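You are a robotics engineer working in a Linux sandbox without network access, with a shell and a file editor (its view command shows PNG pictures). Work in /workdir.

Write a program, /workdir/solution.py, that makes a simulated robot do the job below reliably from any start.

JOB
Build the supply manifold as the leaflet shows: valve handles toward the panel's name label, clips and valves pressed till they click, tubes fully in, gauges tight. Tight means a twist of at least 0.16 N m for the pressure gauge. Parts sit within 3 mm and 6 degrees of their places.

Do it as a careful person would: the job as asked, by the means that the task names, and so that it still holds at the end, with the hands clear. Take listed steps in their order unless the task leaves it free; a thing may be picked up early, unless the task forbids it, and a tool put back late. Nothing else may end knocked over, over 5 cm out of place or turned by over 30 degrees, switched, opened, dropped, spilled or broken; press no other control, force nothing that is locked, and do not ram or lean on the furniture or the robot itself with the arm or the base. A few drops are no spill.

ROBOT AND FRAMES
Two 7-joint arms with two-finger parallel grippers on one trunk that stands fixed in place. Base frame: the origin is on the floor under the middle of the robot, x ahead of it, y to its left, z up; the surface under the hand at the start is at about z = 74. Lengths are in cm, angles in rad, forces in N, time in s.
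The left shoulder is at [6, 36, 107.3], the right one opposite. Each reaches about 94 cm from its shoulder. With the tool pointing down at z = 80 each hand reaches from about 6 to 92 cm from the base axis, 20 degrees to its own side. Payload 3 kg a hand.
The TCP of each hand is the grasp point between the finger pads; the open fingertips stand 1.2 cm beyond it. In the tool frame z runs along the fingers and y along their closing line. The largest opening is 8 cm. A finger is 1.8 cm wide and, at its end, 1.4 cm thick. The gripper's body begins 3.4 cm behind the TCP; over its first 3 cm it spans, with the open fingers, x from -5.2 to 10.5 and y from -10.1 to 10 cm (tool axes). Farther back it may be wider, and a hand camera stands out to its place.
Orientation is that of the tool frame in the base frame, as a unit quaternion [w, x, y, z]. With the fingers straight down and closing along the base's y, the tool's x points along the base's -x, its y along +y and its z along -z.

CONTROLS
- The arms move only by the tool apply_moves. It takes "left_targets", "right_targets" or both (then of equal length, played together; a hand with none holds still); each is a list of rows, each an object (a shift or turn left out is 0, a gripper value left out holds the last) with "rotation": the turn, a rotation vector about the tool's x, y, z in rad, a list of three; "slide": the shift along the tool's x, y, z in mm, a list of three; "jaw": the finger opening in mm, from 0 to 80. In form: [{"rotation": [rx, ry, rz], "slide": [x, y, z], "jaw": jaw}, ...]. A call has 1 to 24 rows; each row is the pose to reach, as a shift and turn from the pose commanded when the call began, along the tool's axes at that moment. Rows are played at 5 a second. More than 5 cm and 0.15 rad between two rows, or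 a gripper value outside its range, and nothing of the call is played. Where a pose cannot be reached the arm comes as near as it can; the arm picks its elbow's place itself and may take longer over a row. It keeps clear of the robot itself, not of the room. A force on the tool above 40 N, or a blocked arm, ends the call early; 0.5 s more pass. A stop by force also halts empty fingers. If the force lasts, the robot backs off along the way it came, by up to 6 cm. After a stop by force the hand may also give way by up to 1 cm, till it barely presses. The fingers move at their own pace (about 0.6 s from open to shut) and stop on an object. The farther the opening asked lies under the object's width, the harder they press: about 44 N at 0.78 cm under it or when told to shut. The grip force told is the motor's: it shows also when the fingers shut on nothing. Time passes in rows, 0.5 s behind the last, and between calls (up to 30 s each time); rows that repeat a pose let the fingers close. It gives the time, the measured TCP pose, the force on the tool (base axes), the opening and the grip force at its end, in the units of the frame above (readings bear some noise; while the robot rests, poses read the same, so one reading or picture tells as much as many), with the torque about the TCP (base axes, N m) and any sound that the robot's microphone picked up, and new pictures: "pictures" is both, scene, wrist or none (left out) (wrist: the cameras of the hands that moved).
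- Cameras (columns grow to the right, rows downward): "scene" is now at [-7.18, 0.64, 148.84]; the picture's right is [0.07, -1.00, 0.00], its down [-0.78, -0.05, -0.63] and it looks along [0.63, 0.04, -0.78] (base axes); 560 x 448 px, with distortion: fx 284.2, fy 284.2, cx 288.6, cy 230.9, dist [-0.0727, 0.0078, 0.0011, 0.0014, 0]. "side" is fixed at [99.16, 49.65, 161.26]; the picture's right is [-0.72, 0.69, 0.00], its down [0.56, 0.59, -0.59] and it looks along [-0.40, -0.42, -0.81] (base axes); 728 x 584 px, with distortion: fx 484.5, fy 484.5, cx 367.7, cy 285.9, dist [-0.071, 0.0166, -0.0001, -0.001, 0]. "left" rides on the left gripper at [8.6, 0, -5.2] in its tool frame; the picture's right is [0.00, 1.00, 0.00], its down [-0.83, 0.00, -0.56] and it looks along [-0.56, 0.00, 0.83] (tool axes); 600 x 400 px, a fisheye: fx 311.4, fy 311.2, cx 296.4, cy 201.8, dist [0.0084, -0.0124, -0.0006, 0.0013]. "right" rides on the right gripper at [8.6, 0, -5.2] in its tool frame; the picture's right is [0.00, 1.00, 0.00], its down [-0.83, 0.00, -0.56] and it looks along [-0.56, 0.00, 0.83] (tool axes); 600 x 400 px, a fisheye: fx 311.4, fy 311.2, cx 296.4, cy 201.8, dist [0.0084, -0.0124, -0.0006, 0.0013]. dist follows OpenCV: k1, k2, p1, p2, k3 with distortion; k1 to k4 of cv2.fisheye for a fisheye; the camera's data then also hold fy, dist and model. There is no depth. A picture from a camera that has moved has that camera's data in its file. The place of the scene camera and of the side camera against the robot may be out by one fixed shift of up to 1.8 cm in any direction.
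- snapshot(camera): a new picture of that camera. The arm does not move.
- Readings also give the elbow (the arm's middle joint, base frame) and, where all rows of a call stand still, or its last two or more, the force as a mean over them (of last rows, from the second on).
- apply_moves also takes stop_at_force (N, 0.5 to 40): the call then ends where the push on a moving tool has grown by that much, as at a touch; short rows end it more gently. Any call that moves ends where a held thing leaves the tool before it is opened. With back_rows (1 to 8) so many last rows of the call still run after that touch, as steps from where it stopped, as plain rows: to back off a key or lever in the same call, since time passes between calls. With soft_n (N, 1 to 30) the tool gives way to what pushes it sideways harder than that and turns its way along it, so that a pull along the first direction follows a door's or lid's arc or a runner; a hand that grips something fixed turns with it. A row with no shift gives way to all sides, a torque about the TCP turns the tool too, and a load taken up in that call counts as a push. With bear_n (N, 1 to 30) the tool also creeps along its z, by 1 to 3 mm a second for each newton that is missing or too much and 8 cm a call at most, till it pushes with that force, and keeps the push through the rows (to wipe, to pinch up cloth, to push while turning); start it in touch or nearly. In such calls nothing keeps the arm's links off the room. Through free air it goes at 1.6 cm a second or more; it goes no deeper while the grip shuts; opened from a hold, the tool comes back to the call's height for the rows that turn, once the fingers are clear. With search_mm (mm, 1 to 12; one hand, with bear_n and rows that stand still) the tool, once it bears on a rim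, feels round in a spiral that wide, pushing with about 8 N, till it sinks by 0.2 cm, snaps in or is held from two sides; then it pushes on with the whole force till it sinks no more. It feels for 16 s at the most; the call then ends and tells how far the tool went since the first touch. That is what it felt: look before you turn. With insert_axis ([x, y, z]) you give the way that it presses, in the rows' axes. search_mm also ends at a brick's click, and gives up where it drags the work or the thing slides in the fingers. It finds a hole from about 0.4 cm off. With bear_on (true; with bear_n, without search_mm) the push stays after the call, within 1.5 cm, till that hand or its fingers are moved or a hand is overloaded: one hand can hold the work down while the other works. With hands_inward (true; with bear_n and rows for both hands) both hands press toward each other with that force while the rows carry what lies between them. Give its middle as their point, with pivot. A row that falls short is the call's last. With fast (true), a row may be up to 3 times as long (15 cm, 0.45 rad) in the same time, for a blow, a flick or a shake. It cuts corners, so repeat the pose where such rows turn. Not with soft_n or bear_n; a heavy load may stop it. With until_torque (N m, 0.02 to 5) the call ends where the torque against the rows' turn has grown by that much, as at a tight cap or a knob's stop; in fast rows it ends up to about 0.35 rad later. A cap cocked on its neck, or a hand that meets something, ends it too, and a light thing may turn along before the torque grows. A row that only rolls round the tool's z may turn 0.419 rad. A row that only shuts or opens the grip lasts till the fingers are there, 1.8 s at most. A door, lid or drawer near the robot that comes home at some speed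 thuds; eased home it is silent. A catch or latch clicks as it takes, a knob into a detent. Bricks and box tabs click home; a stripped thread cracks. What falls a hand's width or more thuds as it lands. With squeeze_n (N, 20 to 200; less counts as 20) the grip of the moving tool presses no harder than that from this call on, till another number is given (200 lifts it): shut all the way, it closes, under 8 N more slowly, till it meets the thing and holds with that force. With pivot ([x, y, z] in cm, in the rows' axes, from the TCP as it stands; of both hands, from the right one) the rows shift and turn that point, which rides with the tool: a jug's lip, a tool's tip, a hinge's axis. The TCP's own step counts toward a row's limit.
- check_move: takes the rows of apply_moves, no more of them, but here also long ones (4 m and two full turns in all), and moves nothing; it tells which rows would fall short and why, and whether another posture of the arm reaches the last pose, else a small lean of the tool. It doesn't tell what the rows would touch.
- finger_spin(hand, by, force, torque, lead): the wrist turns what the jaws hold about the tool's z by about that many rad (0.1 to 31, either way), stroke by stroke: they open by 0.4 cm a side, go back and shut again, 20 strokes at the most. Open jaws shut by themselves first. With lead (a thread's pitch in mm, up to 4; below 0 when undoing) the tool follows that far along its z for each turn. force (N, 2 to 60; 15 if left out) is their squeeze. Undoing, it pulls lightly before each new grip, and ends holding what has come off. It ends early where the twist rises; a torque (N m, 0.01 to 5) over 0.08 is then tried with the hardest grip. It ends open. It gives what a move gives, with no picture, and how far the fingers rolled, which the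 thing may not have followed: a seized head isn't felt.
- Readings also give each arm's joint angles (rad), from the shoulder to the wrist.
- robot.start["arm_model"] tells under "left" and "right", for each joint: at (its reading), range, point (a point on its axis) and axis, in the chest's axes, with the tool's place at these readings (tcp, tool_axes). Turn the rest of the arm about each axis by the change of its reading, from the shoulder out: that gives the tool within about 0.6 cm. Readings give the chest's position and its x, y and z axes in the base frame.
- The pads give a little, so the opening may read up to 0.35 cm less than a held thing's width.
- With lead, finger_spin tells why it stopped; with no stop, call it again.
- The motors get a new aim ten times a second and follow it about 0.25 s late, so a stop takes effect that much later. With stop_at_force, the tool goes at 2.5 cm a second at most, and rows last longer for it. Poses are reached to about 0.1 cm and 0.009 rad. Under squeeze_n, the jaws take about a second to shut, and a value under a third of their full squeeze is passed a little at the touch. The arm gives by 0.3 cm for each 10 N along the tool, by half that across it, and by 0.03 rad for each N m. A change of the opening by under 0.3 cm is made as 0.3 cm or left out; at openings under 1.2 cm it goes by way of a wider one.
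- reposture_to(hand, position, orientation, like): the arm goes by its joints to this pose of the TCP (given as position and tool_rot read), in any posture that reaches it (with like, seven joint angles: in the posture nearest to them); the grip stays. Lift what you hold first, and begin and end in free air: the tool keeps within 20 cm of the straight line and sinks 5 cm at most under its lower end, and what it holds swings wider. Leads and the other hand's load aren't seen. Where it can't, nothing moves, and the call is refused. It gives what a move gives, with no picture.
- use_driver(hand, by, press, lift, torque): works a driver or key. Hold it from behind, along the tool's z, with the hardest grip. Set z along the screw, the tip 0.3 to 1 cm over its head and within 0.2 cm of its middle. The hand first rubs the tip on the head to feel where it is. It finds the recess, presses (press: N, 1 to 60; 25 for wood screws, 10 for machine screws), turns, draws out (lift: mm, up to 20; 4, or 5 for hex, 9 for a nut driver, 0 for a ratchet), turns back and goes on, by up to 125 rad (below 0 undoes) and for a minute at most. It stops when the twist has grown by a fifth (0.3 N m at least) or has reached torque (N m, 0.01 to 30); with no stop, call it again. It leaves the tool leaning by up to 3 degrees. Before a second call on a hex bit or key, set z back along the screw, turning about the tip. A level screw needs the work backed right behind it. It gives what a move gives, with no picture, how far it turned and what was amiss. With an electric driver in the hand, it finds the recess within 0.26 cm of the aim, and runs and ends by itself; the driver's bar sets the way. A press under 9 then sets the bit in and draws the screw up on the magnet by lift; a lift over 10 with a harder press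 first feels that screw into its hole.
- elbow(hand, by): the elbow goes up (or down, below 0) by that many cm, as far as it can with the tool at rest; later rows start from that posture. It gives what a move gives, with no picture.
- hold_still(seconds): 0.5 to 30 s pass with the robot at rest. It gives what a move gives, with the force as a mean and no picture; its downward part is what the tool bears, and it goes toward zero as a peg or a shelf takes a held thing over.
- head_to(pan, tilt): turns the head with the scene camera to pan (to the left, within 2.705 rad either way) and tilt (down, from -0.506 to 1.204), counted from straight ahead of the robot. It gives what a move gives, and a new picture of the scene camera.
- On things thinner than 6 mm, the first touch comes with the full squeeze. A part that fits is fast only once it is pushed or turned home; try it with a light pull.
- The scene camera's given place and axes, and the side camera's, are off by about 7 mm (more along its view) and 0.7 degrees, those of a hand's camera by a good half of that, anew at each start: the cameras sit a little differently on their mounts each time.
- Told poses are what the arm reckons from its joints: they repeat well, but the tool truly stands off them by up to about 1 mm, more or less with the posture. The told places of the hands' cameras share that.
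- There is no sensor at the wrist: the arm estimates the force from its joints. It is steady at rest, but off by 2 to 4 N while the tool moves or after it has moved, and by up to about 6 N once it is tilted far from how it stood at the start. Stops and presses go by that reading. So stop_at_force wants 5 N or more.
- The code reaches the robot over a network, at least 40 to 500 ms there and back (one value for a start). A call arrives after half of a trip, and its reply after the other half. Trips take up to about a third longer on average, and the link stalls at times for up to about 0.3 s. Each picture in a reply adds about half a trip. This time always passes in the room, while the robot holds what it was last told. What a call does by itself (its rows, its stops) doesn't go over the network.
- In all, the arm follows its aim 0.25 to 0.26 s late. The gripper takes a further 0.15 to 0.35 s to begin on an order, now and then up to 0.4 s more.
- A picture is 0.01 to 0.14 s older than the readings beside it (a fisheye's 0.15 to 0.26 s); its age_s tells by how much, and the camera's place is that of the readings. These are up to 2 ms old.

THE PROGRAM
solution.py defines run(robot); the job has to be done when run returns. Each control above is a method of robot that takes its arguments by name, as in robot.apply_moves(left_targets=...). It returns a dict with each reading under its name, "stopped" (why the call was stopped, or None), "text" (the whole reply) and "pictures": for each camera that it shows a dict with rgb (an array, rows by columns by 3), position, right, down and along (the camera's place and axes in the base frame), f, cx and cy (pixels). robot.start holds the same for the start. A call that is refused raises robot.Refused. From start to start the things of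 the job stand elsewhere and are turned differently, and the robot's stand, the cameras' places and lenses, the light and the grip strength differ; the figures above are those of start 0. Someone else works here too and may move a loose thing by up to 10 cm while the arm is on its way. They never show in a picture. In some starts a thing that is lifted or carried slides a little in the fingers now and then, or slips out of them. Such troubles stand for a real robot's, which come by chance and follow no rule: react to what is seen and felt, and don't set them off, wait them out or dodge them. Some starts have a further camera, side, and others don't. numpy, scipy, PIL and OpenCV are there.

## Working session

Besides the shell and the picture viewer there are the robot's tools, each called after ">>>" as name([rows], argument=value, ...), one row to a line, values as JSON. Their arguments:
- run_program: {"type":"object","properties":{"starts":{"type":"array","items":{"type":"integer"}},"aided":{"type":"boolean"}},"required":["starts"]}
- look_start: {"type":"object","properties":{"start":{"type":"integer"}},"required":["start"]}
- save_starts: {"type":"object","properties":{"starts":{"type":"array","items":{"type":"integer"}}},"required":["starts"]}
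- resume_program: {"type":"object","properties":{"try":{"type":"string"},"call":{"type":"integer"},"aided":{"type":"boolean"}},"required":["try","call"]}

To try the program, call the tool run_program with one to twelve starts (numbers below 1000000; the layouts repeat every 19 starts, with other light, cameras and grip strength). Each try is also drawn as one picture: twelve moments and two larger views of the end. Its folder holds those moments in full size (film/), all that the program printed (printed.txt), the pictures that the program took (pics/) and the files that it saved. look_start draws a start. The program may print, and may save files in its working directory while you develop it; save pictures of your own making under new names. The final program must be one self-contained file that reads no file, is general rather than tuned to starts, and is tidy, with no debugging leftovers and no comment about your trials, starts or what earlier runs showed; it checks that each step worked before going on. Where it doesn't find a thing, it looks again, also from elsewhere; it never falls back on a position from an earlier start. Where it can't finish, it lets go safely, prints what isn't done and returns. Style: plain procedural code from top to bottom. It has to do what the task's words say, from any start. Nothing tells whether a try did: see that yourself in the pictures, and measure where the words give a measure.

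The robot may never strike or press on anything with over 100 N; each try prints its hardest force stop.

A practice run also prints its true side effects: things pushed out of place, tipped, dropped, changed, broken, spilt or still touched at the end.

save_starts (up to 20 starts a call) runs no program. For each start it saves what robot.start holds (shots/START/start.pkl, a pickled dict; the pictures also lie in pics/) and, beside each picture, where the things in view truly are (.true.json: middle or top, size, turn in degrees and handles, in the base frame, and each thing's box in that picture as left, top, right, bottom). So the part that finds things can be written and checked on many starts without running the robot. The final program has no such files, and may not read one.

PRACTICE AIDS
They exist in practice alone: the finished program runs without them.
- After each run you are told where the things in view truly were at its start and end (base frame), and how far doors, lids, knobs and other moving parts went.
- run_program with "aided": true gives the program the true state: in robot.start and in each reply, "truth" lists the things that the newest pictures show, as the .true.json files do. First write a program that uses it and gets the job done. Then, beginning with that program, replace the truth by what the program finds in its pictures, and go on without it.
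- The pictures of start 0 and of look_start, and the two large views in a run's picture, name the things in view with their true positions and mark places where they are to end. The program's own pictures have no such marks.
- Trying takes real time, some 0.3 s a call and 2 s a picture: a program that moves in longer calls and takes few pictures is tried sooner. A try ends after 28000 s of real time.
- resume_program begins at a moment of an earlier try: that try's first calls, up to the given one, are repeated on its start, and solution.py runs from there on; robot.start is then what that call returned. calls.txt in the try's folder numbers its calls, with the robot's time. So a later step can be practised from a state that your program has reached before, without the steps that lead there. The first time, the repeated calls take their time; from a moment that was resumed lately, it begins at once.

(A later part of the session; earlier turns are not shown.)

```bash
cd /workdir && sed -n 1,420p src/i_work.py
```

```text
# ---------------------------------------------------------------- picking up, handing over, setting down

def holder():
    return next(iter(state.holds), None)


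def slack_opening(width):
    return min(width + 2 * SLACK, 8.0)


def shut_on(arm, thing, width):
    """Closes the fingers on a part, and checks by their opening that they have it."""
    set_jaws(arm, 0)
    set_jaws(arm, 0)
    if not width - 0.45 < opening(arm) < width + 0.3:
        raise failure(arm, tool_pose(arm), f"the {arm} fingers did not close on the {thing.kind} as they should")


def take_hold(arm, thing, grasp, width):
    hold = SimpleNamespace(thing=thing, grasp=grasp, width=width, correction=np.eye(4), doubtful=False, tries=0)
    state.holds = {arm: hold}
    thing.pose = tool_pose(arm) @ inverse(grasp)


def withdraw(arm, width, distance=5.0):
    """Opens the fingers and draws them straight back."""
    room = finger_room(obstacles(), tool_pose(arm)[None], np.array([width + 2 * SLACK]))[0]
    cramped = arm in state.holds and room == 0
    state.holds.pop(arm, None)
    set_jaws(arm, width + SLACK if cramped else slack_opening(width))
    for reach in (distance, distance / 2):
        path = tool_pose(arm) @ shift(z=-np.linspace(0, reach, 5))
        if follow(arm, joints(arm), path[None])[1][0] > room_to_keep(arm, joints(arm)) - 0.03:
            return glide(arm, path[-1], 1.0)


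def leave_edge(arm):
    """Carries a part from near the table's front edge inward, along the lane where it can be kept lowest."""
    here, maps = tool_pose(arm), obstacles()
    if edge_risk(load_centres(arm, here) + 10 * Z) < 0.05:
        return
    offsets = 1.2 * (np.indices((13, 25, 6)).reshape(3, -1).T - 12 * Y)
    tools, aloft = moved(here, offsets), moved(here, offsets * (X + Y) + 10 * Z)
    angles, missed = track(arm, np.tile(joints(arm), (len(tools), 1)), tools, 5)
    free = (room_around(maps, tools, carried_points(arm)) >= NARROW) | ~offsets[:, :2].any(1)
    free &= (missed < 0.1) & (joint_room(arm, angles) > 0.08) & (links_room(maps, arm, angles) > 0.5)
    free &= arms_apart(arm, angles, joints(OTHER[arm])[None]) > 3 * WIDE
    centres, steps = load_centres(arm, tools), cdist(offsets, offsets)
    tolls = np.where(free, 0.02 + edge_risk(centres), 100)
    costs, before = dijkstra((steps < 1.8) * steps * tolls, indices=norm(offsets).argmin(), return_predecessors=True)
    lane = [(costs + 12 * edge_risk(load_centres(arm, aloft))).argmin()]
    while before[lane[0]] >= 0:
        lane.insert(0, before[lane[0]])
    if len(lane) > 1 and clear_of_other(arm, SimpleNamespace(path=tools[lane], trail=angles[lane]), joints(OTHER[arm])):
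        glide(arm, tools[lane[1:]], 1.5)


def pick(plan):
    """Picks a part up, after looking on the way down whether it and its neighbours are still in place."""
    arm, thing, jaw = plan.arm, plan.thing, slack_opening(plan.width)
    above = thing.pose @ plan.grasp @ shift(z=-4)
    for lookout in (moved(above, 10 * Z), moved(above, 6 * Z)):
        if posture(arm, lookout[None])[1][0] > 0.05:
            travel(arm, lookout, jaw)
            check_surroundings([look(arm)], thing)
            break
    travel(arm, thing.pose @ plan.grasp @ shift(z=-4), jaw)
    check_surroundings([look(arm)], thing)
    if posture(arm, (thing.pose @ plan.grasp)[None])[1][0] < 0:
        raise failure(arm, tool_pose(arm), f"the {thing.kind} lies out of the {arm} hand's reach")
    try:
        glide(arm, thing.pose @ plan.grasp @ shift(z=-np.array([3.0, 0.0])), 0.5, stop_at_force=9)
        shut_on(arm, thing, plan.width)
        take_hold(arm, thing, plan.grasp, plan.width)
        glide(arm, moved(tool_pose(arm), 4 * Z), 0.6, stop_at_force=14 + 2 * WEIGHT[thing.kind])
    except Setback:
        forget([thing])
        withdraw(arm, plan.width)
        raise
    fit_held(arm, [look(arm)])
    leave_edge(arm)


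def push_clear(thing):
    """Pushes a part to more open ground with a fingertip, to be looked for there; tells whether a way was found."""
    plan = plan_push(thing)
    if plan is None:
        return False
    arm, start = plan.arm, moved(plan.hand, plan.start)
    retire(arm)
    set_jaws(arm, 8)
    travel(arm, start @ shift(z=-4))
    check_surroundings([look(arm)], thing)
    try:
        glide(arm, start, 0.5, stop_at_force=9)
        glide(arm, moved(plan.hand, plan.end), 0.25, stop_at_force=9)
        thing.pose = plan.outcome
    finally:
        forget([thing])
        withdraw(arm, 8)
    return True


def hand_over(giver, way):
    """Passes the held part to the other hand, which takes it by another grasp."""
    taker, hold = OTHER[giver], state.holds[giver]
    thing = hold.thing
    travel(giver, way.meeting @ hold.grasp)
    travel(taker, thing.pose @ way.grasp @ shift(z=-STAND_OFF), slack_opening(way.width))
    glide(taker, thing.pose @ way.grasp @ shift(z=-5), 1.0)
    try:
        fit_held(giver, [look(giver), look(taker)])
        if hands_apart(hold.grasp, hold.width, way.grasp, way.width) < 1.1:
            raise Setback(f"the {thing.kind} has shifted in the fingers")
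        glide(taker, thing.pose @ way.grasp @ shift(z=-np.array([3.5, 0.0])), 0.5, stop_at_force=9)
        shut_on(taker, thing, way.width)
    except Setback:
        withdraw(taker, way.width, STAND_OFF)
        raise
    take_hold(taker, thing, way.grasp, way.width)
    withdraw(giver, hold.width, STAND_OFF)
    fit_held(taker, [look(taker)])
    retire(giver)


def best_twin(arm, goal):
    """The cost of bringing the held part to the goal as it is gripped, and the goal's twin for which that holds."""
    hold = state.holds[arm]
    goals = moved(goal, 0.12 * Z) @ SYMMETRIES[hold.thing.kind]
    costs = hand_costs(goals @ hold.grasp, np.full(len(goals), hold.width - SLACK), obstacles(), steepest=1.0)[arm]
    return costs.min(), SYMMETRIES[hold.thing.kind][costs.argmin()]


def bring_within_grasp(goal, mounting, change_hands):
    """Hands the held part over if that is planned or its grasp does not suit the goal; gives the arm that has it."""
    for _ in range(2):
        arm = holder()
        hold = state.holds[arm]
        cost, twin = best_twin(arm, goal)
        if np.isfinite(cost) and not change_hands:
            hold.thing.pose, hold.grasp = hold.thing.pose @ inverse(twin), twin @ hold.grasp
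            return arm
        way = plan_handover(hold.thing.kind, arm, hold.grasp[None], np.array([hold.width]), np.zeros(1),
                            wishes_for(hold.thing, goal, mounting)[OTHER[arm]])
        if way is None and not np.isfinite(cost):
            break
        if way:
            hand_over(arm, way)
        change_hands = False
    raise Setback(f"the {hold.thing.kind} is not gripped in a way that suits its place")


def set_down(arm, goal):
    """Sets the held part down gently, and checks that it stays there."""
    hold = state.holds[arm]
    travel(arm, moved(goal @ hold.grasp, 4 * Z))
    views = [look(arm)]
    fit_held(arm, views)
    if hold.doubtful:
        fit_held(arm, views + side_views(arm))
    glide(arm, moved(goal @ hold.grasp, 1.0 * Z), 0.8)
    play(arm, paced(np.array([tool_pose(arm), *[moved(goal @ hold.grasp, -0.05 * Z)] * 2]), 0.25), stop_at_force=7)
    withdraw(arm, hold.width, 4.0)
    forget(astray([look(arm)], [hold.thing], [hold.thing]))


def get_rid_of_load():
    """Sets the held part down at any free place, in any way that its grasp allows."""
    arm = holder()
    hold = state.holds[arm]
    rests = [lying_turn(hold.thing, hold.thing.pose), lying_turn(hold.thing, DOWN @ inverse(hold.grasp)), np.eye(4)]
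    poses, crowding = (part[:6000:3] for part in parking_poses(hold.thing, rests))
    for lift in (0, 0.3, 1.0, 2.5):
        goals = moved(poses, lift * Z)
        widths = np.full(len(goals), hold.width)
        costs = crowding + hand_costs(goals @ hold.grasp, widths, obstacles(), steepest=1.1)[arm]
        if np.isfinite(costs).any():
            return set_down(arm, goals[costs.argmin()])
    raise Setback(f"there is no place to set the {hold.thing.kind} down")


def let_go():
    """Lowers the held part till it touches whatever is under it, and releases it there."""
    arm = holder()
    with contextlib.suppress(Setback):
        glide(arm, moved(tool_pose(arm), (TABLE - tool_pose(arm)[2, 3]) * Z), 0.3, stop_at_force=7)
    withdraw(arm, state.holds[arm].width)


# ---------------------------------------------------------------- mounting

# How high over its seat a part first meets it, and how high it may be stopped once it has found the way in.
ENTRY = {"header": 3.9, "clip": 1.0, "gauge": 1.05, "valve": 1.8, "tube": 1.9}
ENTERED = {"header": 0.45, "clip": 0.55, "gauge": 0.8, "valve": 0.9, "tube": 0.9}
CLICKING = ("clip", "valve")
FULL_PUSH, TUBE_PUSH, GIVE = 32.0, 24.0, np.array([0.015, 0.015, 0.045])

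# Shifts across the tool at which a tube is tried; more lie along its x, which the hand's camera sees as depth.
SPOTS = [(0, 0), (-0.14, 0), (0.13, 0), (-0.07, 0.12), (-0.07, -0.12), (-0.28, 0), (0.07, 0.12), (0.07, -0.12),
         (-0.21, 0.12), (-0.21, -0.12), (0.27, 0), (-0.42, 0), (-0.1, 0)]


def leaflet_steps():
    """The leaflet's steps in their order: each part, what it goes on, and its place on that and on the panel."""
    def step(kind, colour, on, *position):
        offset = shift(*position)
        return SimpleNamespace(kind=kind, colour=colour, on=on, offset=offset, home=on.home @ offset, part=None,
                               searches=0)
    panel = SimpleNamespace(part=state.panel, home=np.eye(4))
    headers = [step("header", colour, panel, 0, row, 4.28) for colour, row in ROW.items()]
    steps = headers + [step("clip", None, panel, end * SADDLE, row, 6.33) for row in ROW.values() for end in (-1, 1)]
    steps += [step("gauge", None, header, NIPPLE, 0, 3.92) for header in headers]
    for header in headers:
        valves = [step("valve", header.colour, header, along, 0, 5.0) for along in STUBS[::-1]]
        steps += valves + [step("tube", header.colour, valve, 0, 0, 4.7) for valve in valves]
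    return steps


def seat_of(step):
    """Where a step's part belongs: upright, and square to the panel."""
    return pose((step.on.part.pose @ step.offset)[:3, 3], state.panel.pose[:3, :3])


def height_over_seat(thing, step):
    return thing.pose[2, 3] - seat_of(step)[2, 3]


def fit_seat(step, views):
    if not fit_panel(views, 0.3):
        state.lost.append(state.panel)
        raise Setback("the panel is no longer where it was")
    if step.on.part.mounted:
        astray(views, [step.on.part], [step.on.part])


def line_up(arm, step):
    """Brings the held part right over its seat, by sight of both."""
    hold = state.holds[arm]
    travel(arm, moved(seat_of(step) @ hold.grasp, (ENTRY[step.kind] + max(3, 0.6 * hold.thing.size)) * Z))
    for attempt in range(5):
        views = [look(arm)]
        fit_seat(step, views)
        fit_held(arm, views)
        if hold.doubtful or attempt == 0 and hold.tries > 1:
            views += side_views(arm)
            fit_seat(step, views)
            fit_held(arm, views)
        aim = moved(seat_of(step), (ENTRY[step.kind] + 0.5) * Z)
        distance, angle = gap(hold.thing.pose, aim)
        if distance < 0.08 and angle * hold.thing.size < 0.1:
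            break
        glide(arm, aim @ hold.grasp, 0.5, stop_at_force=9)


def nudge(arm, offset):
    """Shifts the pose that the hand is told to hold, along the base's axes; tells whether that was stopped."""
    return bool(play(arm, [moved(tool_pose(arm), offset)] * 2)["stopped"])


def press(arm, free, lowest, full=FULL_PUSH):
    """Pushes down step by step, with the sideways load kept off, till it clicks, bears in full or gets too low.

    `free` is the hand's force reading in the air.
    """
    clicks, borne = state.clicks, 0
    for _ in range(12):
        push = force(arm) - free
        borne += push[2] > full - 3
        if state.clicks > clicks or borne > 1 or tool_pose(arm)[2, 3] < lowest:
            break
        borne += 2 * nudge(arm, (push - min(push[2] + 8, full) * Z) * GIVE)


def ease_off(arm, free):
    """Takes the push off the hand."""
    pressed = tool_pose(arm)[2, 3]
    for _ in range(4):
        if norm(force(arm) - free) > 4.5 and tool_pose(arm)[2, 3] < pressed + 0.08:
            nudge(arm, (force(arm) - free) * GIVE * 0.8)


def feel_way_in(arm, step):
    """Lowers the held part onto its seat, and feels round for the way in if it catches.

    A tube is first lifted and tried at spots round about, since rubbing it on a valve would turn that.
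    """
    above, thing = tool_pose(arm), state.holds[arm].thing
    drop, level = (height_over_seat(thing, step) + 0.1) * Z, frame((0, 0, 0), -Z, above[:3, 0])[:3, :2]
    for spot in SPOTS if step.kind == "tube" else SPOTS[:1]:
        start = moved(above, level @ spot)
        if any(spot):
            play(arm, [moved(tool_pose(arm), (above[2, 3] - tool_pose(arm)[2, 3]) * Z)] * 2 + [start] * 2)
        play(arm, paced(np.array([start, moved(start, -drop)]), 0.3), stop_at_force=8)
        if height_over_seat(thing, step) < ENTERED[step.kind]:
            return
    play(arm, [tool_pose(arm)] * 15, bear_n=10, search_mm=4, insert_axis=(-tool_pose(arm)[2, :3]).tolist())


def push_in(arm, step):
    """Brings the held part onto its seat and presses it home."""
    hold, free, clicks = state.holds[arm], force(arm), state.clicks
    thing = hold.thing
    seated = moved(tool_pose(arm), -height_over_seat(thing, step) * Z)
    feel_way_in(arm, step)
    if step.kind in REVERSIBLE and height_over_seat(thing, step) < ENTERED[step.kind] and state.clicks == clicks:
        press(arm, free, seated[2, 3] - 0.5, FULL_PUSH if step.kind in CLICKING else TUBE_PUSH)
    lowest = tool_pose(arm)[2, 3]
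    ease_off(arm, free)
    slid = shift(z=max(-0.1 - height_over_seat(thing, step), 0))
    thing.pose, hold.grasp = thing.pose @ slid, inverse(slid) @ hold.grasp
    fit_held(arm, [look(arm)])
    reached = height_over_seat(thing, step) + lowest - tool_pose(arm)[2, 3]
    if state.clicks == clicks and reached > ENTERED[step.kind] + 0.05:
        raise failure(arm, tool_pose(arm), f"the {step.kind} did not go in")


def tighten(arm):
    """Lets go of the gauge, takes the hand onto its axis and spins it tight; tells whether it got tight."""
    hold = state.holds.pop(arm)
    socket = place(hold.thing.pose, [-1.9 * Z])[0]
    set_jaws(arm, hold.width + 1.4)
    glide(arm, frame(socket + 3.3 * Z, -Z, tool_pose(arm)[:3, 0]), 0.3, stop_at_force=9)
    for _ in range(8):
        if command("finger_spin", hand=arm, by=31, force=15, torque=0.3, lead=1.5)["stopped"]:
            break
    return bool(state.reply["stopped"]) and opening(arm) > hold.width


def sits_on_seat(thing, step, views):
    """Fits a part that was let go at its seat; tells whether it is there."""
    fit_panel(views, 0.3)
    loosely = prior(thing, thing.pose, thing.pose, [0.1, 0.1, 0.3, 0.02, 0.02, 0.05])
    thing.support, thing.border = support(refine(views, [thing], neighbours(thing), (14, 10, 7, 5, 4, 3), [loosely]))
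    distance, angle = gap(seat_of(step) @ SYMMETRIES[thing.kind], thing.pose)
    return thing.support > 0.3 and distance.min() < 0.35 and (angle.min() < 0.09 or thing.kind in ("tube", "gauge"))


def handle_angle(arm, step):
    """How far a mounted valve is turned from its right direction, by views from three sides."""
    valve, seat, views = step.part, seat_of(step), [look(arm)]
    bearings = math.atan2(*-tool_pose(arm)[1::-1, 0]) + np.array([0.8, -0.8, -1.6, 1.6, 0.0])
    poses = np.concatenate([view_pose(seat[:3, 3], distance, bearings, 0.45) for distance in (21, 26)])
    views += itertools.islice(views_from(arm, poses), 2)
    free_to_turn = prior(valve, seat, seat, [0.1, 0.1, 0.1, 0.015, 0.015, 0.1])
    refine(views, [valve], neighbours(valve), (7, 5, 4, 3), [free_to_turn])
    angle, valve.pose = turn_vector(inverse(seat) @ valve.pose)[2], seat
    return angle


def square_up(arm, step, grip, width):
    """Checks that a valve's handle points toward the label; if not, grips the valve again as before and turns it."""
    for _ in range(3):
        angle = handle_angle(arm, step)
        if abs(angle) < 0.045:
            return
        travel(arm, grip @ shift(z=-4), slack_opening(width))
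        try:
            glide(arm, grip, 0.5, stop_at_force=9)
            shut_on(arm, step.part, width)
            grip = seat_of(step) @ turn(Z, -angle) @ inverse(seat_of(step)) @ grip
            glide(arm, grip, 0.3)
        finally:
            withdraw(arm, width)
    print(f"A {step.colour} valve's handle may not point squarely toward the label.")


def mount(arm, step):
    """Mounts the held part. It counts as done on a click, or when it is seen on its seat and a gauge is also tight."""
    hold, clicks = state.holds[arm], state.clicks
    thing = hold.thing
    if step.kind == "gauge":
        retire(OTHER[arm])
    try:
        line_up(arm, step)
        push_in(arm, step)
    except Setback:
        if state.clicks == clicks:
            glide(arm, moved(tool_pose(arm), 3 * Z), 0.6)
            raise
    grip, tight = tool_pose(arm), step.kind == "gauge" and tighten(arm)
    withdraw(arm, hold.width)
    if step.kind == "gauge":
        thing.pose = seat_of(step)
    seated = sits_on_seat(thing, step, [look(arm)])
    if state.clicks == clicks and not seated:
        seated = sits_on_seat(thing, step, look_round(thing.pose[:3, 3]))
    entered = thing.support > LIKELY and gap(seat_of(step), thing.pose)[0] < ENTERED[step.kind]
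    if state.clicks > clicks or seated and (tight or step.kind in ("header", "tube")):
        thing.pose, thing.home, thing.mounted, step.part = seat_of(step), step.home, True, thing
        if step.kind == "valve":
            square_up(arm, step, grip, hold.width)
    elif entered and step.kind in CLICKING:
        thing.pose, thing.top_known = thing.pose @ FLIP, True
        raise Setback(f"the {step.kind} does not click, so it has to be turned over")
    else:
        if thing.support < SURE:
            forget([thing])
        raise Setback(f"the {step.kind} does not sit as it should")


# ---------------------------------------------------------------- the job

def recover(step):
    """After a setback: notes a part that has left the fingers, and finds what is lost."""
    for arm, hold in list(state.holds.items()):
        set_jaws(arm, 0)
        if opening(arm) < hold.width - 0.6:
            state.holds.pop(arm)
            forget([hold.thing])
    if state.lost:
        search([new_thing(step.kind, step.colour, seat_of(step))])


def in_the_way(step):
    """The loose parts that lie on the panel at or near a step's seat, the nearest first."""
    seat = place(seat_of(step), shape_of(step.kind, step.colour)["points"])[:, :2]
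    floor = height_map(loose_parts())
    found = [(cdist(seat, place(thing.pose, thing.points)[:, :2]).min(), thing) for thing in loose_parts()
```

```bash
cd /workdir && sed -n 420,560p src/i_work.py; cat ed.py; cat hyp.py; cat refit.py; cat t50.py; cat rep.py
```

```text
    found = [(cdist(seat, place(thing.pose, thing.points)[:, :2]).min(), thing) for thing in loose_parts()
             if thing.pose[2, 3] > TABLE + PANEL + 0.4 and floor[cells_of(thing.pose[:3, 3])] > TABLE + 1.5]
    return [thing for distance, thing in sorted(found, key=lambda entry: entry[0]) if distance < 3]


def next_pick(step):
    """The plan for the next pick: what lies in the way comes first."""
    candidates = [thing for thing in loose_parts() if (thing.kind, thing.colour) == (step.kind, step.colour)]
    for valve in candidates:
        if valve.kind == "valve" and not valve.top_known and abs(valve.pose[2, 2]) < 0.6:
            tell_ends(valve)
    for thing in in_the_way(step):
        if among(thing, candidates):
            plan = plan_step([thing], seat_of(step))
        else:
            plan = plan_parking(thing, access(thing, thing.pose))
        if np.isfinite(plan.cost):
            return plan
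    plan = plan_step(candidates, seat_of(step)) if candidates else SimpleNamespace(cost=np.inf)
    if plan.cost > AWKWARD:
        step.searches += 1
        if any(push_clear(thing) for thing in in_the_way(step) + candidates if not on_peg(thing)):
            raise Setback(f"a part had to be pushed clear before the {step.kind} could be taken")
    if not np.isfinite(plan.cost):
        forget(candidates)
        search([new_thing(step.kind, step.colour, seat_of(step))])
        raise Setback(f"found no {step.kind} that can be taken")
    return plan


def advance(step):
    """One pick toward a step: its part is mounted, or a part is set down where it helps."""
    if state.holds:
        hold, goal, mounting, change_hands = state.holds[holder()], seat_of(step), True, False
        if (hold.thing.kind, hold.thing.colour) != (step.kind, step.colour) or hold.tries > 1 or not state.mounting:
            return get_rid_of_load()
    else:
        plan = next_pick(step)
        state.mounting = plan.mounting
        pick(plan)
        goal, mounting, change_hands = plan.goal, plan.mounting, bool(plan.way)
    state.holds[holder()].tries += 1
    arm = bring_within_grasp(goal, mounting, change_hands)
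    if mounting:
        mount(arm, step)
    else:
        set_down(arm, goal)


def accomplish(step):
    """Works at a step till it is done; gives up after many tries, or when its part is nowhere to be had."""
    for _ in range(18):
        try:
            recover(step)
            advance(step)
        except Setback as setback:
            print("Setback:", setback)
        if step.part or step.searches > 6:
            break
    return step.part is not None


def inspect():
    """Looks the work over; a step whose part is not in its place counts as undone."""
    done = [step for step in state.steps if step.part]
    views = look_round(state.panel.pose[:3, 3] + 7 * Z, 32)
    fit_panel(views, 0.3)
    gone = astray(views, [step.part for step in done])
    for step in done:
        if among(step.part, gone) and not sits_on_seat(step.part, step, look_round(step.part.pose[:3, 3])):
            step.part.mounted = False
            forget([step.part])
            step.part = None


def begin(robot):
    """Starts with nothing known: till the table has been seen, the hands keep high above it."""
    state.robot, state.reply, state.clicks = robot, robot.start, 0
    state.model = {arm: read_arm_model(arm) for arm in ARMS}
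    state.mount = {camera: np.eye(4) for camera in (*ARMS, "scene")}
    state.gain, state.holds = {}, {}
    state.things, state.lost, state.pegs, state.failed, state.steps = [], [], [], [], []
    state.ground, state.left, state.back = np.full(CELLS, UNSEEN, np.float32), np.inf, np.inf
    state.ground[cells_of(np.array([64.0, 0]))[0]:] = 103


def prepare():
    """Clears the head's view and surveys the table, more than once if need be."""
    for _ in range(3):
        try:
            for arm in ARMS:
                glide(arm, moved(tool_pose(arm), Z * max(0, 108 - tool_pose(arm)[2, 3])), 4.0, 8)
            for arm in ARMS:
                retire(arm)
            survey()
            state.steps = leaflet_steps()
            return
        except Setback as setback:
            print("Setback:", setback)


def work():
    """Takes the leaflet's steps in their order, and once more those that the inspection finds undone."""
    for _ in range(2):
        if not state.steps or all(step.part for step in state.steps):
            return
        if not all(step.part or accomplish(step) for step in state.steps):
            return
        try:
            inspect()
        except Setback as setback:
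            print("Setback:", setback)


def finish():
    """Sets down what is still held, takes the hands clear and tells what is not done."""
    for release in (get_rid_of_load, get_rid_of_load, get_rid_of_load, let_go):
        try:
            if state.holds:
                release()
        except Setback as setback:
            print("Setback:", setback)
    for arm in ARMS:
        retire(arm)
    undone = [" ".join(filter(None, (step.colour, step.kind))) for step in state.steps if not step.part]
    if not state.steps:
        print("Nothing is done: the panel and the leaflet were not found.")
    else:
        print("Not mounted: " + ", ".join(undone) if undone else "The manifold is built.")


def run(robot):
    begin(robot)
    try:
        prepare()
        work()
    finally:
        finish()
def sub(f,a,b,n=1):
    f='/workdir/src/'+f; s=open(f).read(); assert s.count(a)==n,(f,a,s.count(a)); open(f,'w').write(s.replace(a,b))
def between(f,a,b,new):
    f='/workdir/src/'+f; s=open(f).read(); i=s.index(a); j=s.index(b,i) if b else len(s); open(f,'w').write(s[:i]+new+s[j:])
from refit import *
import lib, rep
def run_h(run,groups):
    _p=lib.pinched; _s=lib.support; last={}
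    def support2(found,index=0):
        r=_s(found,index); last['s']=r[0]; last['g']=gainsaid(found); return r
    def pinched2(hold,tool):
        r=_p(hold,tool); d=inverse(tool)@hold.thing.pose@hold.grasp
        solids=placed(hold.thing.pose,hold.thing.solids)
        print('   sup %.2f gain %.2f'%(last['s'],last['g']),r,np.round([distance_to(solids, place(tool, PADS + side * hold.width / 2 * Y)).min() for side in (-1,1)],2),d[:3,3],np.degrees(turn_vector(d)))
        return r
    lib.support=support2; lib.pinched=pinched2
    replay(run,groups)
run_h(sys.argv[1],sys.argv[2:])
"""python3 refit.py 027_514 321 323 323,325 : replays fit_held over groups of pictures, carrying the hold"""
from rep import *
np.set_printoptions(suppress=True,precision=2)
def replay(run,groups):
    run=run[:3]+'_start'+run[4:]; keep=None
    for g in groups:
        ns=[int(n) for n in g.split(',')]
        view_at(run,ns[-1]); arm=next(iter(state.holds)); hold=state.holds[arm]
        views=[]
        for n in ns:
            v=view_at(run,n,False); v.loads=[(hold.thing,s) for _,s in v.loads]; views.append(v)
        if keep is None: keep=dict(grasp=hold.grasp,correction=np.eye(4),doubtful=False); first=hold.grasp
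        vars(hold).update(keep); hold.thing.pose=tool_pose(arm)@inverse(hold.grasp)
        fit_panel(views,0.3); fit_held(arm,views)
        d=inverse(hold.grasp)@first
        print(run,g,hold.thing.kind,'sup %.2f'%hold.thing.support,'from first',d[:3,3],np.degrees(turn_vector(d)),'DOUBT'*bool(hold.doubtful))
        keep=dict(grasp=hold.grasp,correction=hold.correction,doubtful=hold.doubtful)
if __name__=='__main__': replay(sys.argv[1],sys.argv[2:])
from rep import *
run='030_start616'
at_checkpoint(run,689)
arm=holder(); hold=state.holds[arm]
print(arm,hold.width,np.round(hold.grasp,2))
rests = [lying_turn(hold.thing, hold.thing.pose), lying_turn(hold.thing, DOWN @ inverse(hold.grasp)), np.eye(4)]
for r in rests: print('lean',np.degrees(np.arccos(-(r@hold.grasp)[2,2])).round(), 'y tilt',(r@hold.grasp)[2,1].round(2), 'axis z',r[2,2].round(2))
poses,crowding=parking_poses(hold.thing,rests); print(len(poses))
for k,r in enumerate(rests):
    P,C=parking_poses(hold.thing,[r]); P=P[:2000:3]
    for lift in (0,0.3,1,2.5):
        c=hand_costs(moved(P,lift*Z)@hold.grasp,np.full(len(P),hold.width),obstacles(),steepest=1.1)[arm]
        print(k,lift,len(P),np.isfinite(c).sum())
print(best_twin(arm,seat_of([s for s in state.steps if not s.part][0])))
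"""offline replay helpers for executor runs"""
from lib import *
from crop import picfiles
def records(run):
    out={}
    with open(f'/workdir/runs/{run}/views.pkl','rb') as f:
        while True:
            try: r=pickle.load(f); out[r['n']]=r
            except EOFError: return out
def things_of(light):
    out=[]
    for t in light:
        n=new_thing(t['kind'],t['colour'],t['pose']); vars(n).update(t); out.append(n)
    return out
def open_state(run,n=None):
    fs=sorted(glob.glob(f'/workdir/runs/{run}/state*.pkl')); f=[x for x in fs if n is None or int(x[-8:-4])<=n][-1:] or fs[:1]
    d=pickle.load(open(f[0],'rb')); vars(state).update(d); state.things=things_of(d['things']); state.panel=state.things[d['panel']]; state.leaflet=state.things[0]; state.lost=[]
    state.ground=(cv2.imdecode(d['ground'],-1)/100+70).astype(np.float32); state.steps=leaflet_steps()
    for s,i in zip(state.steps,d['parts']): s.part=None if i is None else state.things[i]
    state.holds={a:SimpleNamespace(**dict(h,thing=state.things[h['thing']])) for a,h in d['holds'].items()}
_cache={}
def view_at(run,n,world=True):
    """the view n; with world, also the state as it was when that was taken"""
    if run not in _cache: _cache[run]=records(run),picfiles(run)
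    r=_cache[run][0][n]
    if world:
        open_state(run,n); state.things=things_of(r['things']); state.panel=[t for t in state.things if t.kind=='panel'][0]; state.mount=dict(r['mount'])
        state.holds={a:SimpleNamespace(thing=state.things[i],grasp=g,width=w) for a,(i,g,w) in r['holds'].items()}
        state.reply={}
        for a,T in r['tool'].items():
            x,y,z,w=Rotation.from_matrix(T[:3,:3]).as_quat(); state.reply[a+'_position']=T[:3,3]; state.reply[a+'_tool_rot']=[w,x,y,z]
    v=new_view(r['arm'],load_pic(_cache[run][1][n]),r['hands'],[(state.things[i] if world else None,s) for i,s in r['loads']]); v.n=n
    return read_colours(v)
def flat(v,T,w,res):
    xs,ys=np.meshgrid(np.arange(-w*res,w*res+1)/res,-np.arange(-w*res,w*res+1)/res)
    P=place(T,np.stack([xs,ys,0*xs],-1).reshape(-1,3)).reshape(xs.shape+(3,)); c,r=project(v,P)
    return cv2.remap((v.rgb*state.gain[v.camera]).clip(0,255).astype(np.uint8),c.astype(np.float32),r.astype(np.float32),cv2.INTER_CUBIC)
def save(ims,cols,name='a',gamma=1.0):
    ims=list(ims)
    while len(ims)%cols: ims.append(0*ims[0])
    im=np.vstack([np.hstack(ims[i:i+cols]) for i in range(0,len(ims),cols)])
    cv2.imwrite(f'/workdir/v/{name}.png',(255*(im[...,::-1]/255)**gamma).astype(np.uint8))
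import re
def at_checkpoint(run,n):
    """the state at a checkpoint, with the arms as the log has them"""
    R=records(run); view_at(run,max(k for k in R if k<=n+1)); open_state(run,n); state.clicks=0
    for l in open(f'/workdir/runs/{run}/log.txt'):
        m=re.match(r'  #(\d+) [\d.]+ \w+ ([lr]) .* o=([\d.-]+) .* q=(\[.*?\])',l)
        if m and int(m[1])<=n:
            arm={'l':'left','r':'right'}[m[2]]; q=np.array(eval(m[4])); T=forward(arm,q[None])[0][0]; T[:3,3]=eval(re.search(r'p=(\[.*?\])',l)[1])
            x,y,z,w=Rotation.from_matrix(T[:3,:3]).as_quat()
            state.reply.update({arm+'_opening':float(m[3]),arm+'_joint angles':q,arm+'_position':T[:3,3],arm+'_tool_rot':[w,x,y,z]})
```

```bash
cd /workdir && cat src/g_grasp.py
```

```text
# ---------------------------------------------------------------- choosing grasps

SLACK, SHALLOW, STAND_OFF = 0.45, 0.95, 10.0
HANDOVER_COST, DETOUR_COST, AWKWARD = 3.5, 3.0, 20.0
WEIGHT = {"header": 6.0, "valve": 1.2, "gauge": 0.8, "tube": 0.1, "clip": 0.1}


def pinches(kind):
    """Where a part may be pinched: poses in its frame whose y is the closing line. Symmetric twins are left out."""
    across, lengthwise = turn(X, math.pi / 2), turn(Z, math.pi / 2)
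    if kind == "header":
        return np.concatenate([shift(x=np.array([-0.3, -1.5, 1.0, -3.0, 2.4, -4.5, 4.0, -5.7, 5.4])),
                               shift(x=np.array([-0.3, -5.7, 5.0])) @ across])
    if kind == "clip":
        along = shift(y=np.array([0, 1.2, 2.2]))
        return np.concatenate([shift(x=np.array([0, 0.45, 0.8])), along @ lengthwise, along @ across])
    if kind == "valve":
        return np.concatenate([combinations(shift(z=np.array([0, 0.9, 1.9, 2.5, 2.8])), ROUND[:12]), across[None]])
    if kind == "gauge":
        return np.array([shift(z=1.1), shift(z=-1.2), across, shift(1.5, 0, 1.2) @ across])
    return np.concatenate([shift(z=np.array([0, 1.5, 2.7])), shift(x=np.array([0.45])) @ across])


@functools.lru_cache(None)
def grasps_for(kind):
    """Tool poses in a part's frame at which the pads hold it well, with their widths and costs."""
    depths = {"clip": (0.35, 0.8, 1.0), "header": (0.3, 0.8, 1.3)}.get(kind, (0.3, 0.7, SHALLOW))
    skin = surface(shape_of(kind, "red")["solids"], 0.15 if kind != "header" else 0.2)
    found = []
    for pinch, depth in itertools.product(combinations(pinches(kind), turn(Y, np.arange(24) * math.pi / 12)), depths):
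        tool = pinch @ shift(z=-depth)
        x, y, z = place(inverse(tool), skin).T
        between = (np.abs(x) < 0.9) & (z > -0.55) & (z < 1.2)
        low, high = y[between].min(), y[between].max()
        beyond = np.abs(y - (low + high) / 2) - (high - low) / 2
        in_the_way = (np.abs(x) < 1.1) & (z < 1.4) & (beyond > np.where(z > -0.8, 0.12, 0.3))
        if in_the_way.any() or ((z < -3.15) & (np.abs(x) < 2.5)).any() or ((z < -4.2) & (np.abs(y) < 2)).any():
            continue
        patches = [np.stack([x, z], 1)[between & (np.abs(y - side) < 0.06)] for side in (low, high)]
        first, second = (patch.mean(0) for patch in patches)
        spread = min(np.sqrt(patch.var(0).sum()) for patch in patches)
        skew = norm(first - second) / (high - low)
        if spread > 0.2 and skew < 0.2 and max(first[1], second[1]) < 0.97:
            tool = tool @ shift(y=(low + high) / 2)
            centre = place(tool, [((first[0] + second[0]) / 2, 0, (first[1] + second[1]) / 2)])[0]
            cost = 0.25 / spread + 6 * skew + 0.04 * WEIGHT[kind] * norm(centre) / spread
            cost += 4 * (kind == "valve" and 3 < high - low < 5) + 4 * (kind == "gauge" and abs(tool[2, 1]) > 0.5)
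            cost += 1.5 * (kind == "header") * max(abs(centre[0]) - 3, 0)
            cost += 4 * (depth == SHALLOW) + 6 * (high - low > 7)
            found += [(way @ tool @ roll, high - low, way[:3, :3] @ centre, cost)
                      for way in either_way_up(kind) for roll in ROUND[::12]]
    poses, widths, centres, costs = map(np.array, zip(*found))
    return SimpleNamespace(poses=poses, widths=widths, centres=centres, costs=costs)


FINGER_POINTS = surface(finger_shape(0)[3:], 0.3)
FINGER_COSTS, PALM_COSTS = (np.inf, 2.5, 0.8, 0.2, 0.05, 0), (np.inf, 5, 1.3, 0.45, 0.15, 0)


def finger_room(maps, tools, openings):
    """The margin that both open fingers keep."""
    sides = [tools @ flip @ shift(y=openings / 2) for flip in ROUND[::12]]
    return np.minimum(*[room_around(maps, side, FINGER_POINTS, above=0) for side in sides])


def hand_costs(tools, widths, maps, steepest=0.9):
    """For each arm: the cost of having the open hand at each pose, and of the last stretch there along its z."""
    openings = np.minimum(widths + 2 * SLACK, 8)
    lean = np.arccos(np.clip(-tools[:, 2, 2], -1, 1))
    costs = 1.5 * lean ** 2 + 0.3 * lean + 3 * np.abs(tools[:, 2, 1])
    alive = np.nonzero((lean < steepest) & (np.abs(tools[:, 2, 1]) < 0.55) & (widths > 0))[0]
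    for back, share in ((0, 1.0), (2, 0.1), (4, 0.1)):
        there = tools[alive] @ shift(z=-back)
        fingers = np.interp(finger_room(maps, there, openings[alive]), (0, *MARGINS), FINGER_COSTS)
        alive, there, fingers = (part[np.isfinite(fingers)] for part in (alive, there, fingers))
        costs[alive] += share * (fingers + np.interp(room_around(maps, there, PALM_POINTS), (0, *MARGINS), PALM_COSTS))
        alive = alive[np.isfinite(costs[alive])]
    found = {arm: np.full(len(tools), np.inf) for arm in ARMS}
    for arm in ARMS if len(alive) else ():
        found[arm][alive] = costs[alive] + strain(arm, tools[alive], maps)
    return found


def access(thing, where, usable=True, without=()):
    """For each arm, symmetric twin and grasp: the cost of the hand's place, with the part at `where`."""
    grasps, twins = grasps_for(thing.kind), SYMMETRIES[thing.kind]
    found = hand_costs(combinations(where @ twins, grasps.poses), np.tile(grasps.widths * usable, len(twins)),
                       obstacles([thing, *without]))
    return {arm: costs.reshape(len(twins), -1) for arm, costs in found.items()}


def strain(arm, tools, maps):
    """The cost of reaching poses, of backing off from them and of rising from them.

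    It grows toward the joints' ends, with a straight wrist, with links near things, and across the other arm's side.
    """
    angles, room = posture(arm, tools)
    backed = track(arm, angles, tools @ shift(z=-4), 3, free=ELBOW_UP)[0]
    rising = follow(arm, angles, moved(tools[:, None], np.outer([4, 10], Z)))[0]
    room = np.min([room, joint_room(arm, backed) + 0.005, joint_room(arm, rising[:, 0]) + 0.03], 0)
    costs = 0.08 / np.maximum(room, 0.03) + 2.5 * (joint_room(arm, rising[:, 1]) < 0.05)
    costs += 5 * np.clip(0.4 - angles[:, 5], 0, 0.4) + 6 * (links_room(maps, arm, angles) < 0.5)
    costs += np.maximum(0, -SIDE[arm] * tools[:, 1, 3]) / 40 + ill_luck(arm, tools)
    apart = arms_apart(arm, angles, posture(OTHER[arm], rest_pose(OTHER[arm], ALOFT)[None])[0])
    return np.where((room > 0.06) & (links_room(maps, arm, angles, NARROW) > 0.5) & (apart > 7), costs, np.inf)


def mountable(kind):
    """Which grasps can press a part home, or turn it, without twisting it in the fingers."""
    grasps = grasps_for(kind)
    if kind == "header":
        return np.abs(grasps.poses[:, 2, 1]) < 0.1
    centred = norm(grasps.centres[:, :2]) < (0.7 if kind == "valve" else 0.35)
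    return centred & (grasps.poses[:, 2, 2] < -0.999) & (grasps.widths > 3) if kind == "gauge" else centred


def hand_balls(tools, widths):
    """Centres and radii of balls that lie within the hands."""
    fingers = np.array([(0, side * y, z) for side in (-1, 1) for y, z in ((0.75, 0.3), (1.4, -1.1), (1.7, -2.5))])
    body = np.array([(0, y, -5.6) for y in range(-8, 9, 2)] + [(0, y, -9) for y in (-7, -2.5, 2.5, 7)]
                    + [(-3.5, 0, -6.4), (9.3, 0, -6.4)])
    fingers = fingers + np.sign(fingers) * Y * widths[:, None, None] / 2
    centres = np.concatenate([place(tools, fingers), place(tools, body)], 1)
    return np.float32(centres), np.float32([0.4] * 6 + [2.3] * 9 + [3.0] * 4 + [1.8, 1.5])


def hands_apart(giver, giver_width, taker, taker_width):
    """How near two hands come while one takes over from the other; the poses are in the part's frame."""
    nearest = np.inf
    for still, still_width, moving, moving_width in ((giver, giver_width, taker, taker_width),
                                                     (taker, taker_width, giver, giver_width)):
        solids = placed(still, np.concatenate([finger_shape(still_width), PALM]))
        fingers = place(ROUND[::12] @ shift(y=moving_width / 2 + SLACK), FINGER_POINTS[::5]).reshape(-1, 3)
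        path = moving @ shift(z=-np.array([0, 1.5, 3.5]))
        nearest = min(nearest, distance_to(solids, place(path, PALM_POINTS[::4])).min(),
                      distance_to(solids, place(path, fingers)).min() + 1.0)
    return nearest


def meeting_pose(holds, maps):
    """A pose of the part, over the table, that both arms reach with their grasps; None if there is none."""
    first, second = (holds[arm][:3, 2] for arm in ARMS)
    between = frame((0, 0, 0), -(first + second) + 0.01 * holds["left"][:3, 0], second - first)
    chance = np.random.default_rng(0)
    count = 600
    turns = (turn(Z, math.pi / 2 + chance.uniform(-0.7, 0.7, count)) @ turn(Y, chance.uniform(-0.6, 0.6, count))
             @ turn(X, chance.uniform(-1, 1, count) * (1.2 if first @ second > -0.9 else math.pi)))
    spots = np.stack([state.front + chance.uniform(13, 31, count), chance.uniform(-28, 28, count),
                      TABLE + chance.uniform(18, 34, count)], 1)
    poses = moved(turns @ inverse(between), spots)
    costs, angles = 0.05 * (spots[:, 2] - TABLE) + 10 * fall_risk(spots), {}
    for arm in ARMS:
        tools = poses @ holds[arm]
        angles[arm], room = posture(arm, tools)
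        room = np.minimum(room, posture(arm, tools @ shift(z=-STAND_OFF))[1])
        clear = (room > 0.12) & (links_room(maps, arm, angles[arm]) > 1)
        for back in (0, STAND_OFF):
            clear[clear] = room_around(maps, tools[clear] @ shift(z=-back), PALM_POINTS[::3], above=1.5) >= 2
        costs = costs + np.where(clear, 0.3 / np.maximum(room, 0.1) + np.maximum(0, tools[:, 2, 2]), np.inf)
        costs += 5 * np.clip(0.4 - angles[arm][:, 5], 0, 0.4)
        costs += ill_luck(arm, tools) + ill_luck(arm, tools @ shift(z=-STAND_OFF))
    costs[arms_apart("left", angles["left"], angles["right"]) < 6] = np.inf
    return poses[costs.argmin()] if np.isfinite(costs.min()) else None


def best_few(costs, count):
    order = np.argsort(costs, kind="stable")[:count]
    return order[np.isfinite(costs[order])]


def plan_handover(kind, giver, offers, offer_widths, offer_costs, wishes, limit=np.inf):
    """The best way for the other arm to take a part over; `wishes` are the costs of its grasps after that."""
    grasps, twins, maps = grasps_for(kind), SYMMETRIES[kind], obstacles()
    offered, wished = best_few(offer_costs, 250), best_few(wishes, 240 // len(twins))
    if not len(offered) or not len(wished) or offer_costs.min() + wishes.min() > limit:
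        return None
    takes = combinations(twins, grasps.poses[wished])
    giving, radii = hand_balls(offers[offered], offer_widths[offered])
    taking = hand_balls(takes, np.tile(grasps.widths[wished], len(twins)) + SLACK)[0]
    rough = np.array([(cdist(balls, taking.reshape(-1, 3)) - radii[:, None]).min(0) for balls in giving])
    rough = (rough.reshape(len(offered), len(takes), -1) - radii).min(2)
    costs = offer_costs[offered, None] + np.tile(wishes[wished], len(twins)) + np.interp(rough, (1.2, 2.6), (1.5, 0))
    costs[(offers[offered, :3, 2] @ takes[:, :3, 2].T > 0.6) | (rough < 1.2)] = np.inf
    best, least = None, 1.3 if len(offers) > 1 else 1.15
    for pair in best_few(costs.ravel(), 150):
        one, two = np.unravel_index(pair, costs.shape)
        if costs[one, two] > limit - 0.3:
            break
        offer, wish = offered[one], wished[two % len(wished)]
        room = hands_apart(offers[offer], offer_widths[offer], takes[two], grasps.widths[wish])
        cost = costs[one, two] + (np.interp(room, (1.15, 1.3, 1.6, 2.2), (3, 1.5, 0.4, 0)) if room > least else np.inf)
        meeting = meeting_pose({giver: offers[offer], OTHER[giver]: takes[two]}, maps) if cost < limit else None
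        if meeting is not None:
            limit = cost
            best = SimpleNamespace(cost=cost, offer=offer, grasp=takes[two], width=grasps.widths[wish],
                                   index=wish, meeting=meeting, room=room)
    return best


def wishes_for(thing, goal, mounting):
    """For each arm and grasp, the cost of bringing a part to its goal."""
    found = access(thing, goal, mountable(thing.kind) if mounting else True)
    return {arm: (2 if mounting else 1) * costs.min(0) + grasps_for(thing.kind).costs for arm, costs in found.items()}


def plan_pick(kind, picks, wishes):
    """The arm and the grasp with which to pick a part up, with a handover only where that is needed."""
    grasps, plans = grasps_for(kind), []
    for arm, costs in picks.items():
        twin, index = np.unravel_index((costs + wishes[arm]).argmin(), costs.shape)
        plans.append((costs[twin, index] + wishes[arm][index], arm, twin, index, None))
    for arm, costs in picks.items():
        limit = min(plan[0] for plan in plans) - HANDOVER_COST
        offer_costs = costs.min(0) + grasps.costs
        way = plan_handover(kind, arm, grasps.poses, grasps.widths, offer_costs, wishes[OTHER[arm]], limit)
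        if way:
            plans.append((way.cost + HANDOVER_COST, arm, costs[:, way.offer].argmin(), way.offer, way))
    cost, arm, twin, index, way = min(plans, key=lambda plan: plan[0])
    return SimpleNamespace(cost=cost, arm=arm, grasp=SYMMETRIES[kind][twin] @ grasps.poses[index],
                           width=grasps.widths[index], way=way)


def crowding_at(heights, spots):
    """The cost of a part's lying at each spot: near other things, far from the shoulders or near the table's edge."""
    tall, low = (ndimage.distance_transform_edt(heights < TABLE + over)[cells_of(spots)] * CELL for over in (4.5, 1.5))
    reach = norm(spots[:, None, :2] - [model.points[0, :2] for model in state.model.values()])
    return (0.5 * np.maximum(13 - tall, 0) + 0.5 * np.maximum(7 - low, 0) + 0.2 * np.maximum(reach.min(1) - 66, 0)
            + 0.015 * reach.max(1) + 0.3 * np.maximum(state.front + 13 - spots[:, 0], 0))


def parking_poses(thing, turns):
    """Poses at which a part, turned one of these ways, could be set down on level ground; the roomiest first."""
    heights = height_map([thing])
    highest, lowest = cv2.dilate(heights, disc(6)), cv2.erode(heights, disc(6))
    xs, ys = state.front + np.arange(6, 50, 1.5), np.arange(state.right + 8, state.left - 8, 1.5)
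    spots = np.stack(np.meshgrid(xs, ys, 0.0), -1).reshape(-1, 3)
    ground, costs = heights[cells_of(spots)], crowding_at(heights, spots)
    poses = []
    for turned in combinations(ROUND[::3], turns):
        points = place(turned, thing.points)
        cells = cells_of(spots[:, None] + points[::1 + len(points) // 60])
        level = (highest[cells].max(1) - lowest[cells].min(1) < 0.05) & (ground < TABLE + 1)
        level &= spots[:, 0] + points[:, 0].min() > state.front + 3
        poses.append((moved(turned, spots + Z * (ground - points[:, 2].min())[:, None])[level], costs[level]))
    poses, costs = map(np.concatenate, zip(*poses))
    order = np.argsort(costs + np.random.default_rng(0).uniform(0, 0.05, len(costs)))
    return poses[order], costs[order]


def lying_turn(thing, where):
    """How a part that is turned like `where` comes to lie on level ground; a valve rolls onto its handle."""
    turned = levelled(thing, where)
    if thing.kind == "valve" and abs(turned[2, 2]) < 0.5:
        rolls = turned @ turn(Z, np.arange(0, 1.8, 0.02)[:, None] * [1, -1]).reshape(-1, 4, 4)
        return rolls[np.abs(rolls[:, 2, 1] - 0.36).argsort(kind="stable")[:4].min()]
    return turned


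def plan_parking(thing, picks, wishes=None, away_from=None):
    """A pick and a free place for a part, from which it can go on as wished."""
    upright = [np.eye(4)] if wishes else []
    poses, costs = parking_poses(thing, [lying_turn(thing, thing.pose)] + upright)
    if wishes:
        for arm in ARMS:
            costs = costs + 0.2 * np.maximum(norm(poses[:, :2, 3] - state.model[arm].points[0, :2]) - 76, 0)
    if away_from is not None:
        costs = costs + np.maximum(17 - norm(poses[:, :2, 3] - away_from[:2]), 0)
    best = SimpleNamespace(cost=np.inf)
    for _ in range(14 if any(np.isfinite(cost).any() for cost in picks.values()) and len(poses) else 0):
        spot, crowding = poses[costs.argmin()], costs.min()
        near, same_way_up = norm(poses[:, :2, 3] - spot[:2, 3]) < 9, np.abs(poses[:, 2, :3] - spot[2, :3]).max(1) < 0.1
        costs = costs + near * (0.3 + 1.2 * same_way_up + 9 * (gap(poses, spot)[1] < 0.3))
        onward = plan_pick(thing.kind, access(thing, spot), wishes).cost if wishes else 0.3 * crowding
        if onward < best.cost:
            plan = plan_pick(thing.kind, picks, wishes_for(thing, spot, False))
            plan.cost, plan.thing, plan.goal, plan.mounting = plan.cost + onward + DETOUR_COST, thing, spot, False
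            best = min(best, plan, key=lambda plan: plan.cost)
        if best.cost < 14 - 6 * (not wishes):
            break
    return best


def plan_clearing(thing, wishes):
    """A plan to set aside a loose part that stands in the hand's way to this one."""
    near = [other for other in neighbours(thing, 6) if other.kind in PARTS and not other.mounted]
    near = sorted(near, key=lambda other: norm(other.pose[:2, 3] - thing.pose[:2, 3]) - other.pose[2, 3])[:5]
    best = SimpleNamespace(cost=np.inf)
    for count in (1, 2, 3):
        gains = [(min((costs + grasps_for(thing.kind).costs + np.minimum(wishes[arm], 5)).min() for arm, costs
                      in access(thing, thing.pose, without=group).items()), group)
                 for group in itertools.combinations(near, count) if best.cost > 4 + 6 * count]
        for onward, group in sorted(gains, key=lambda gain: gain[0])[:2]:
            for blocker in group if onward + 5 * count < best.cost else ():
                plan = plan_parking(blocker, access(blocker, blocker.pose), away_from=thing.pose[:3, 3])
                plan.cost += onward + 5 * (count - 1)
                best = min(best, plan, key=lambda plan: plan.cost)
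    return best


def plan_step(candidates, seat):
    """The next pick toward getting one of the candidates onto the seat: straight there, or to a free place first."""
    wishes = wishes_for(candidates[0], seat, True)
    if not any(np.isfinite(costs).any() for costs in wishes.values()):
        return SimpleNamespace(cost=np.inf)
    picks, plans = [access(thing, thing.pose) for thing in candidates], []
    for thing, own in zip(candidates, picks):
        plan = plan_pick(thing.kind, own, wishes)
        plan.thing, plan.goal, plan.mounting = thing, seat, True
        plans.append(plan)
    for thing, own in zip(candidates, picks):
        if min(plan.cost for plan in plans) > (9 if plans[-1].cost > 14 or len(plans) == len(picks) else 14):
            plans.append(plan_parking(thing, own, wishes))
    for thing in candidates:
        if min(plan.cost for plan in plans) > (14 if len(plans) > 2 * len(picks) else 10):
            plans.append(plan_clearing(thing, wishes))
    return min(plans, key=lambda plan: plan.cost)
```

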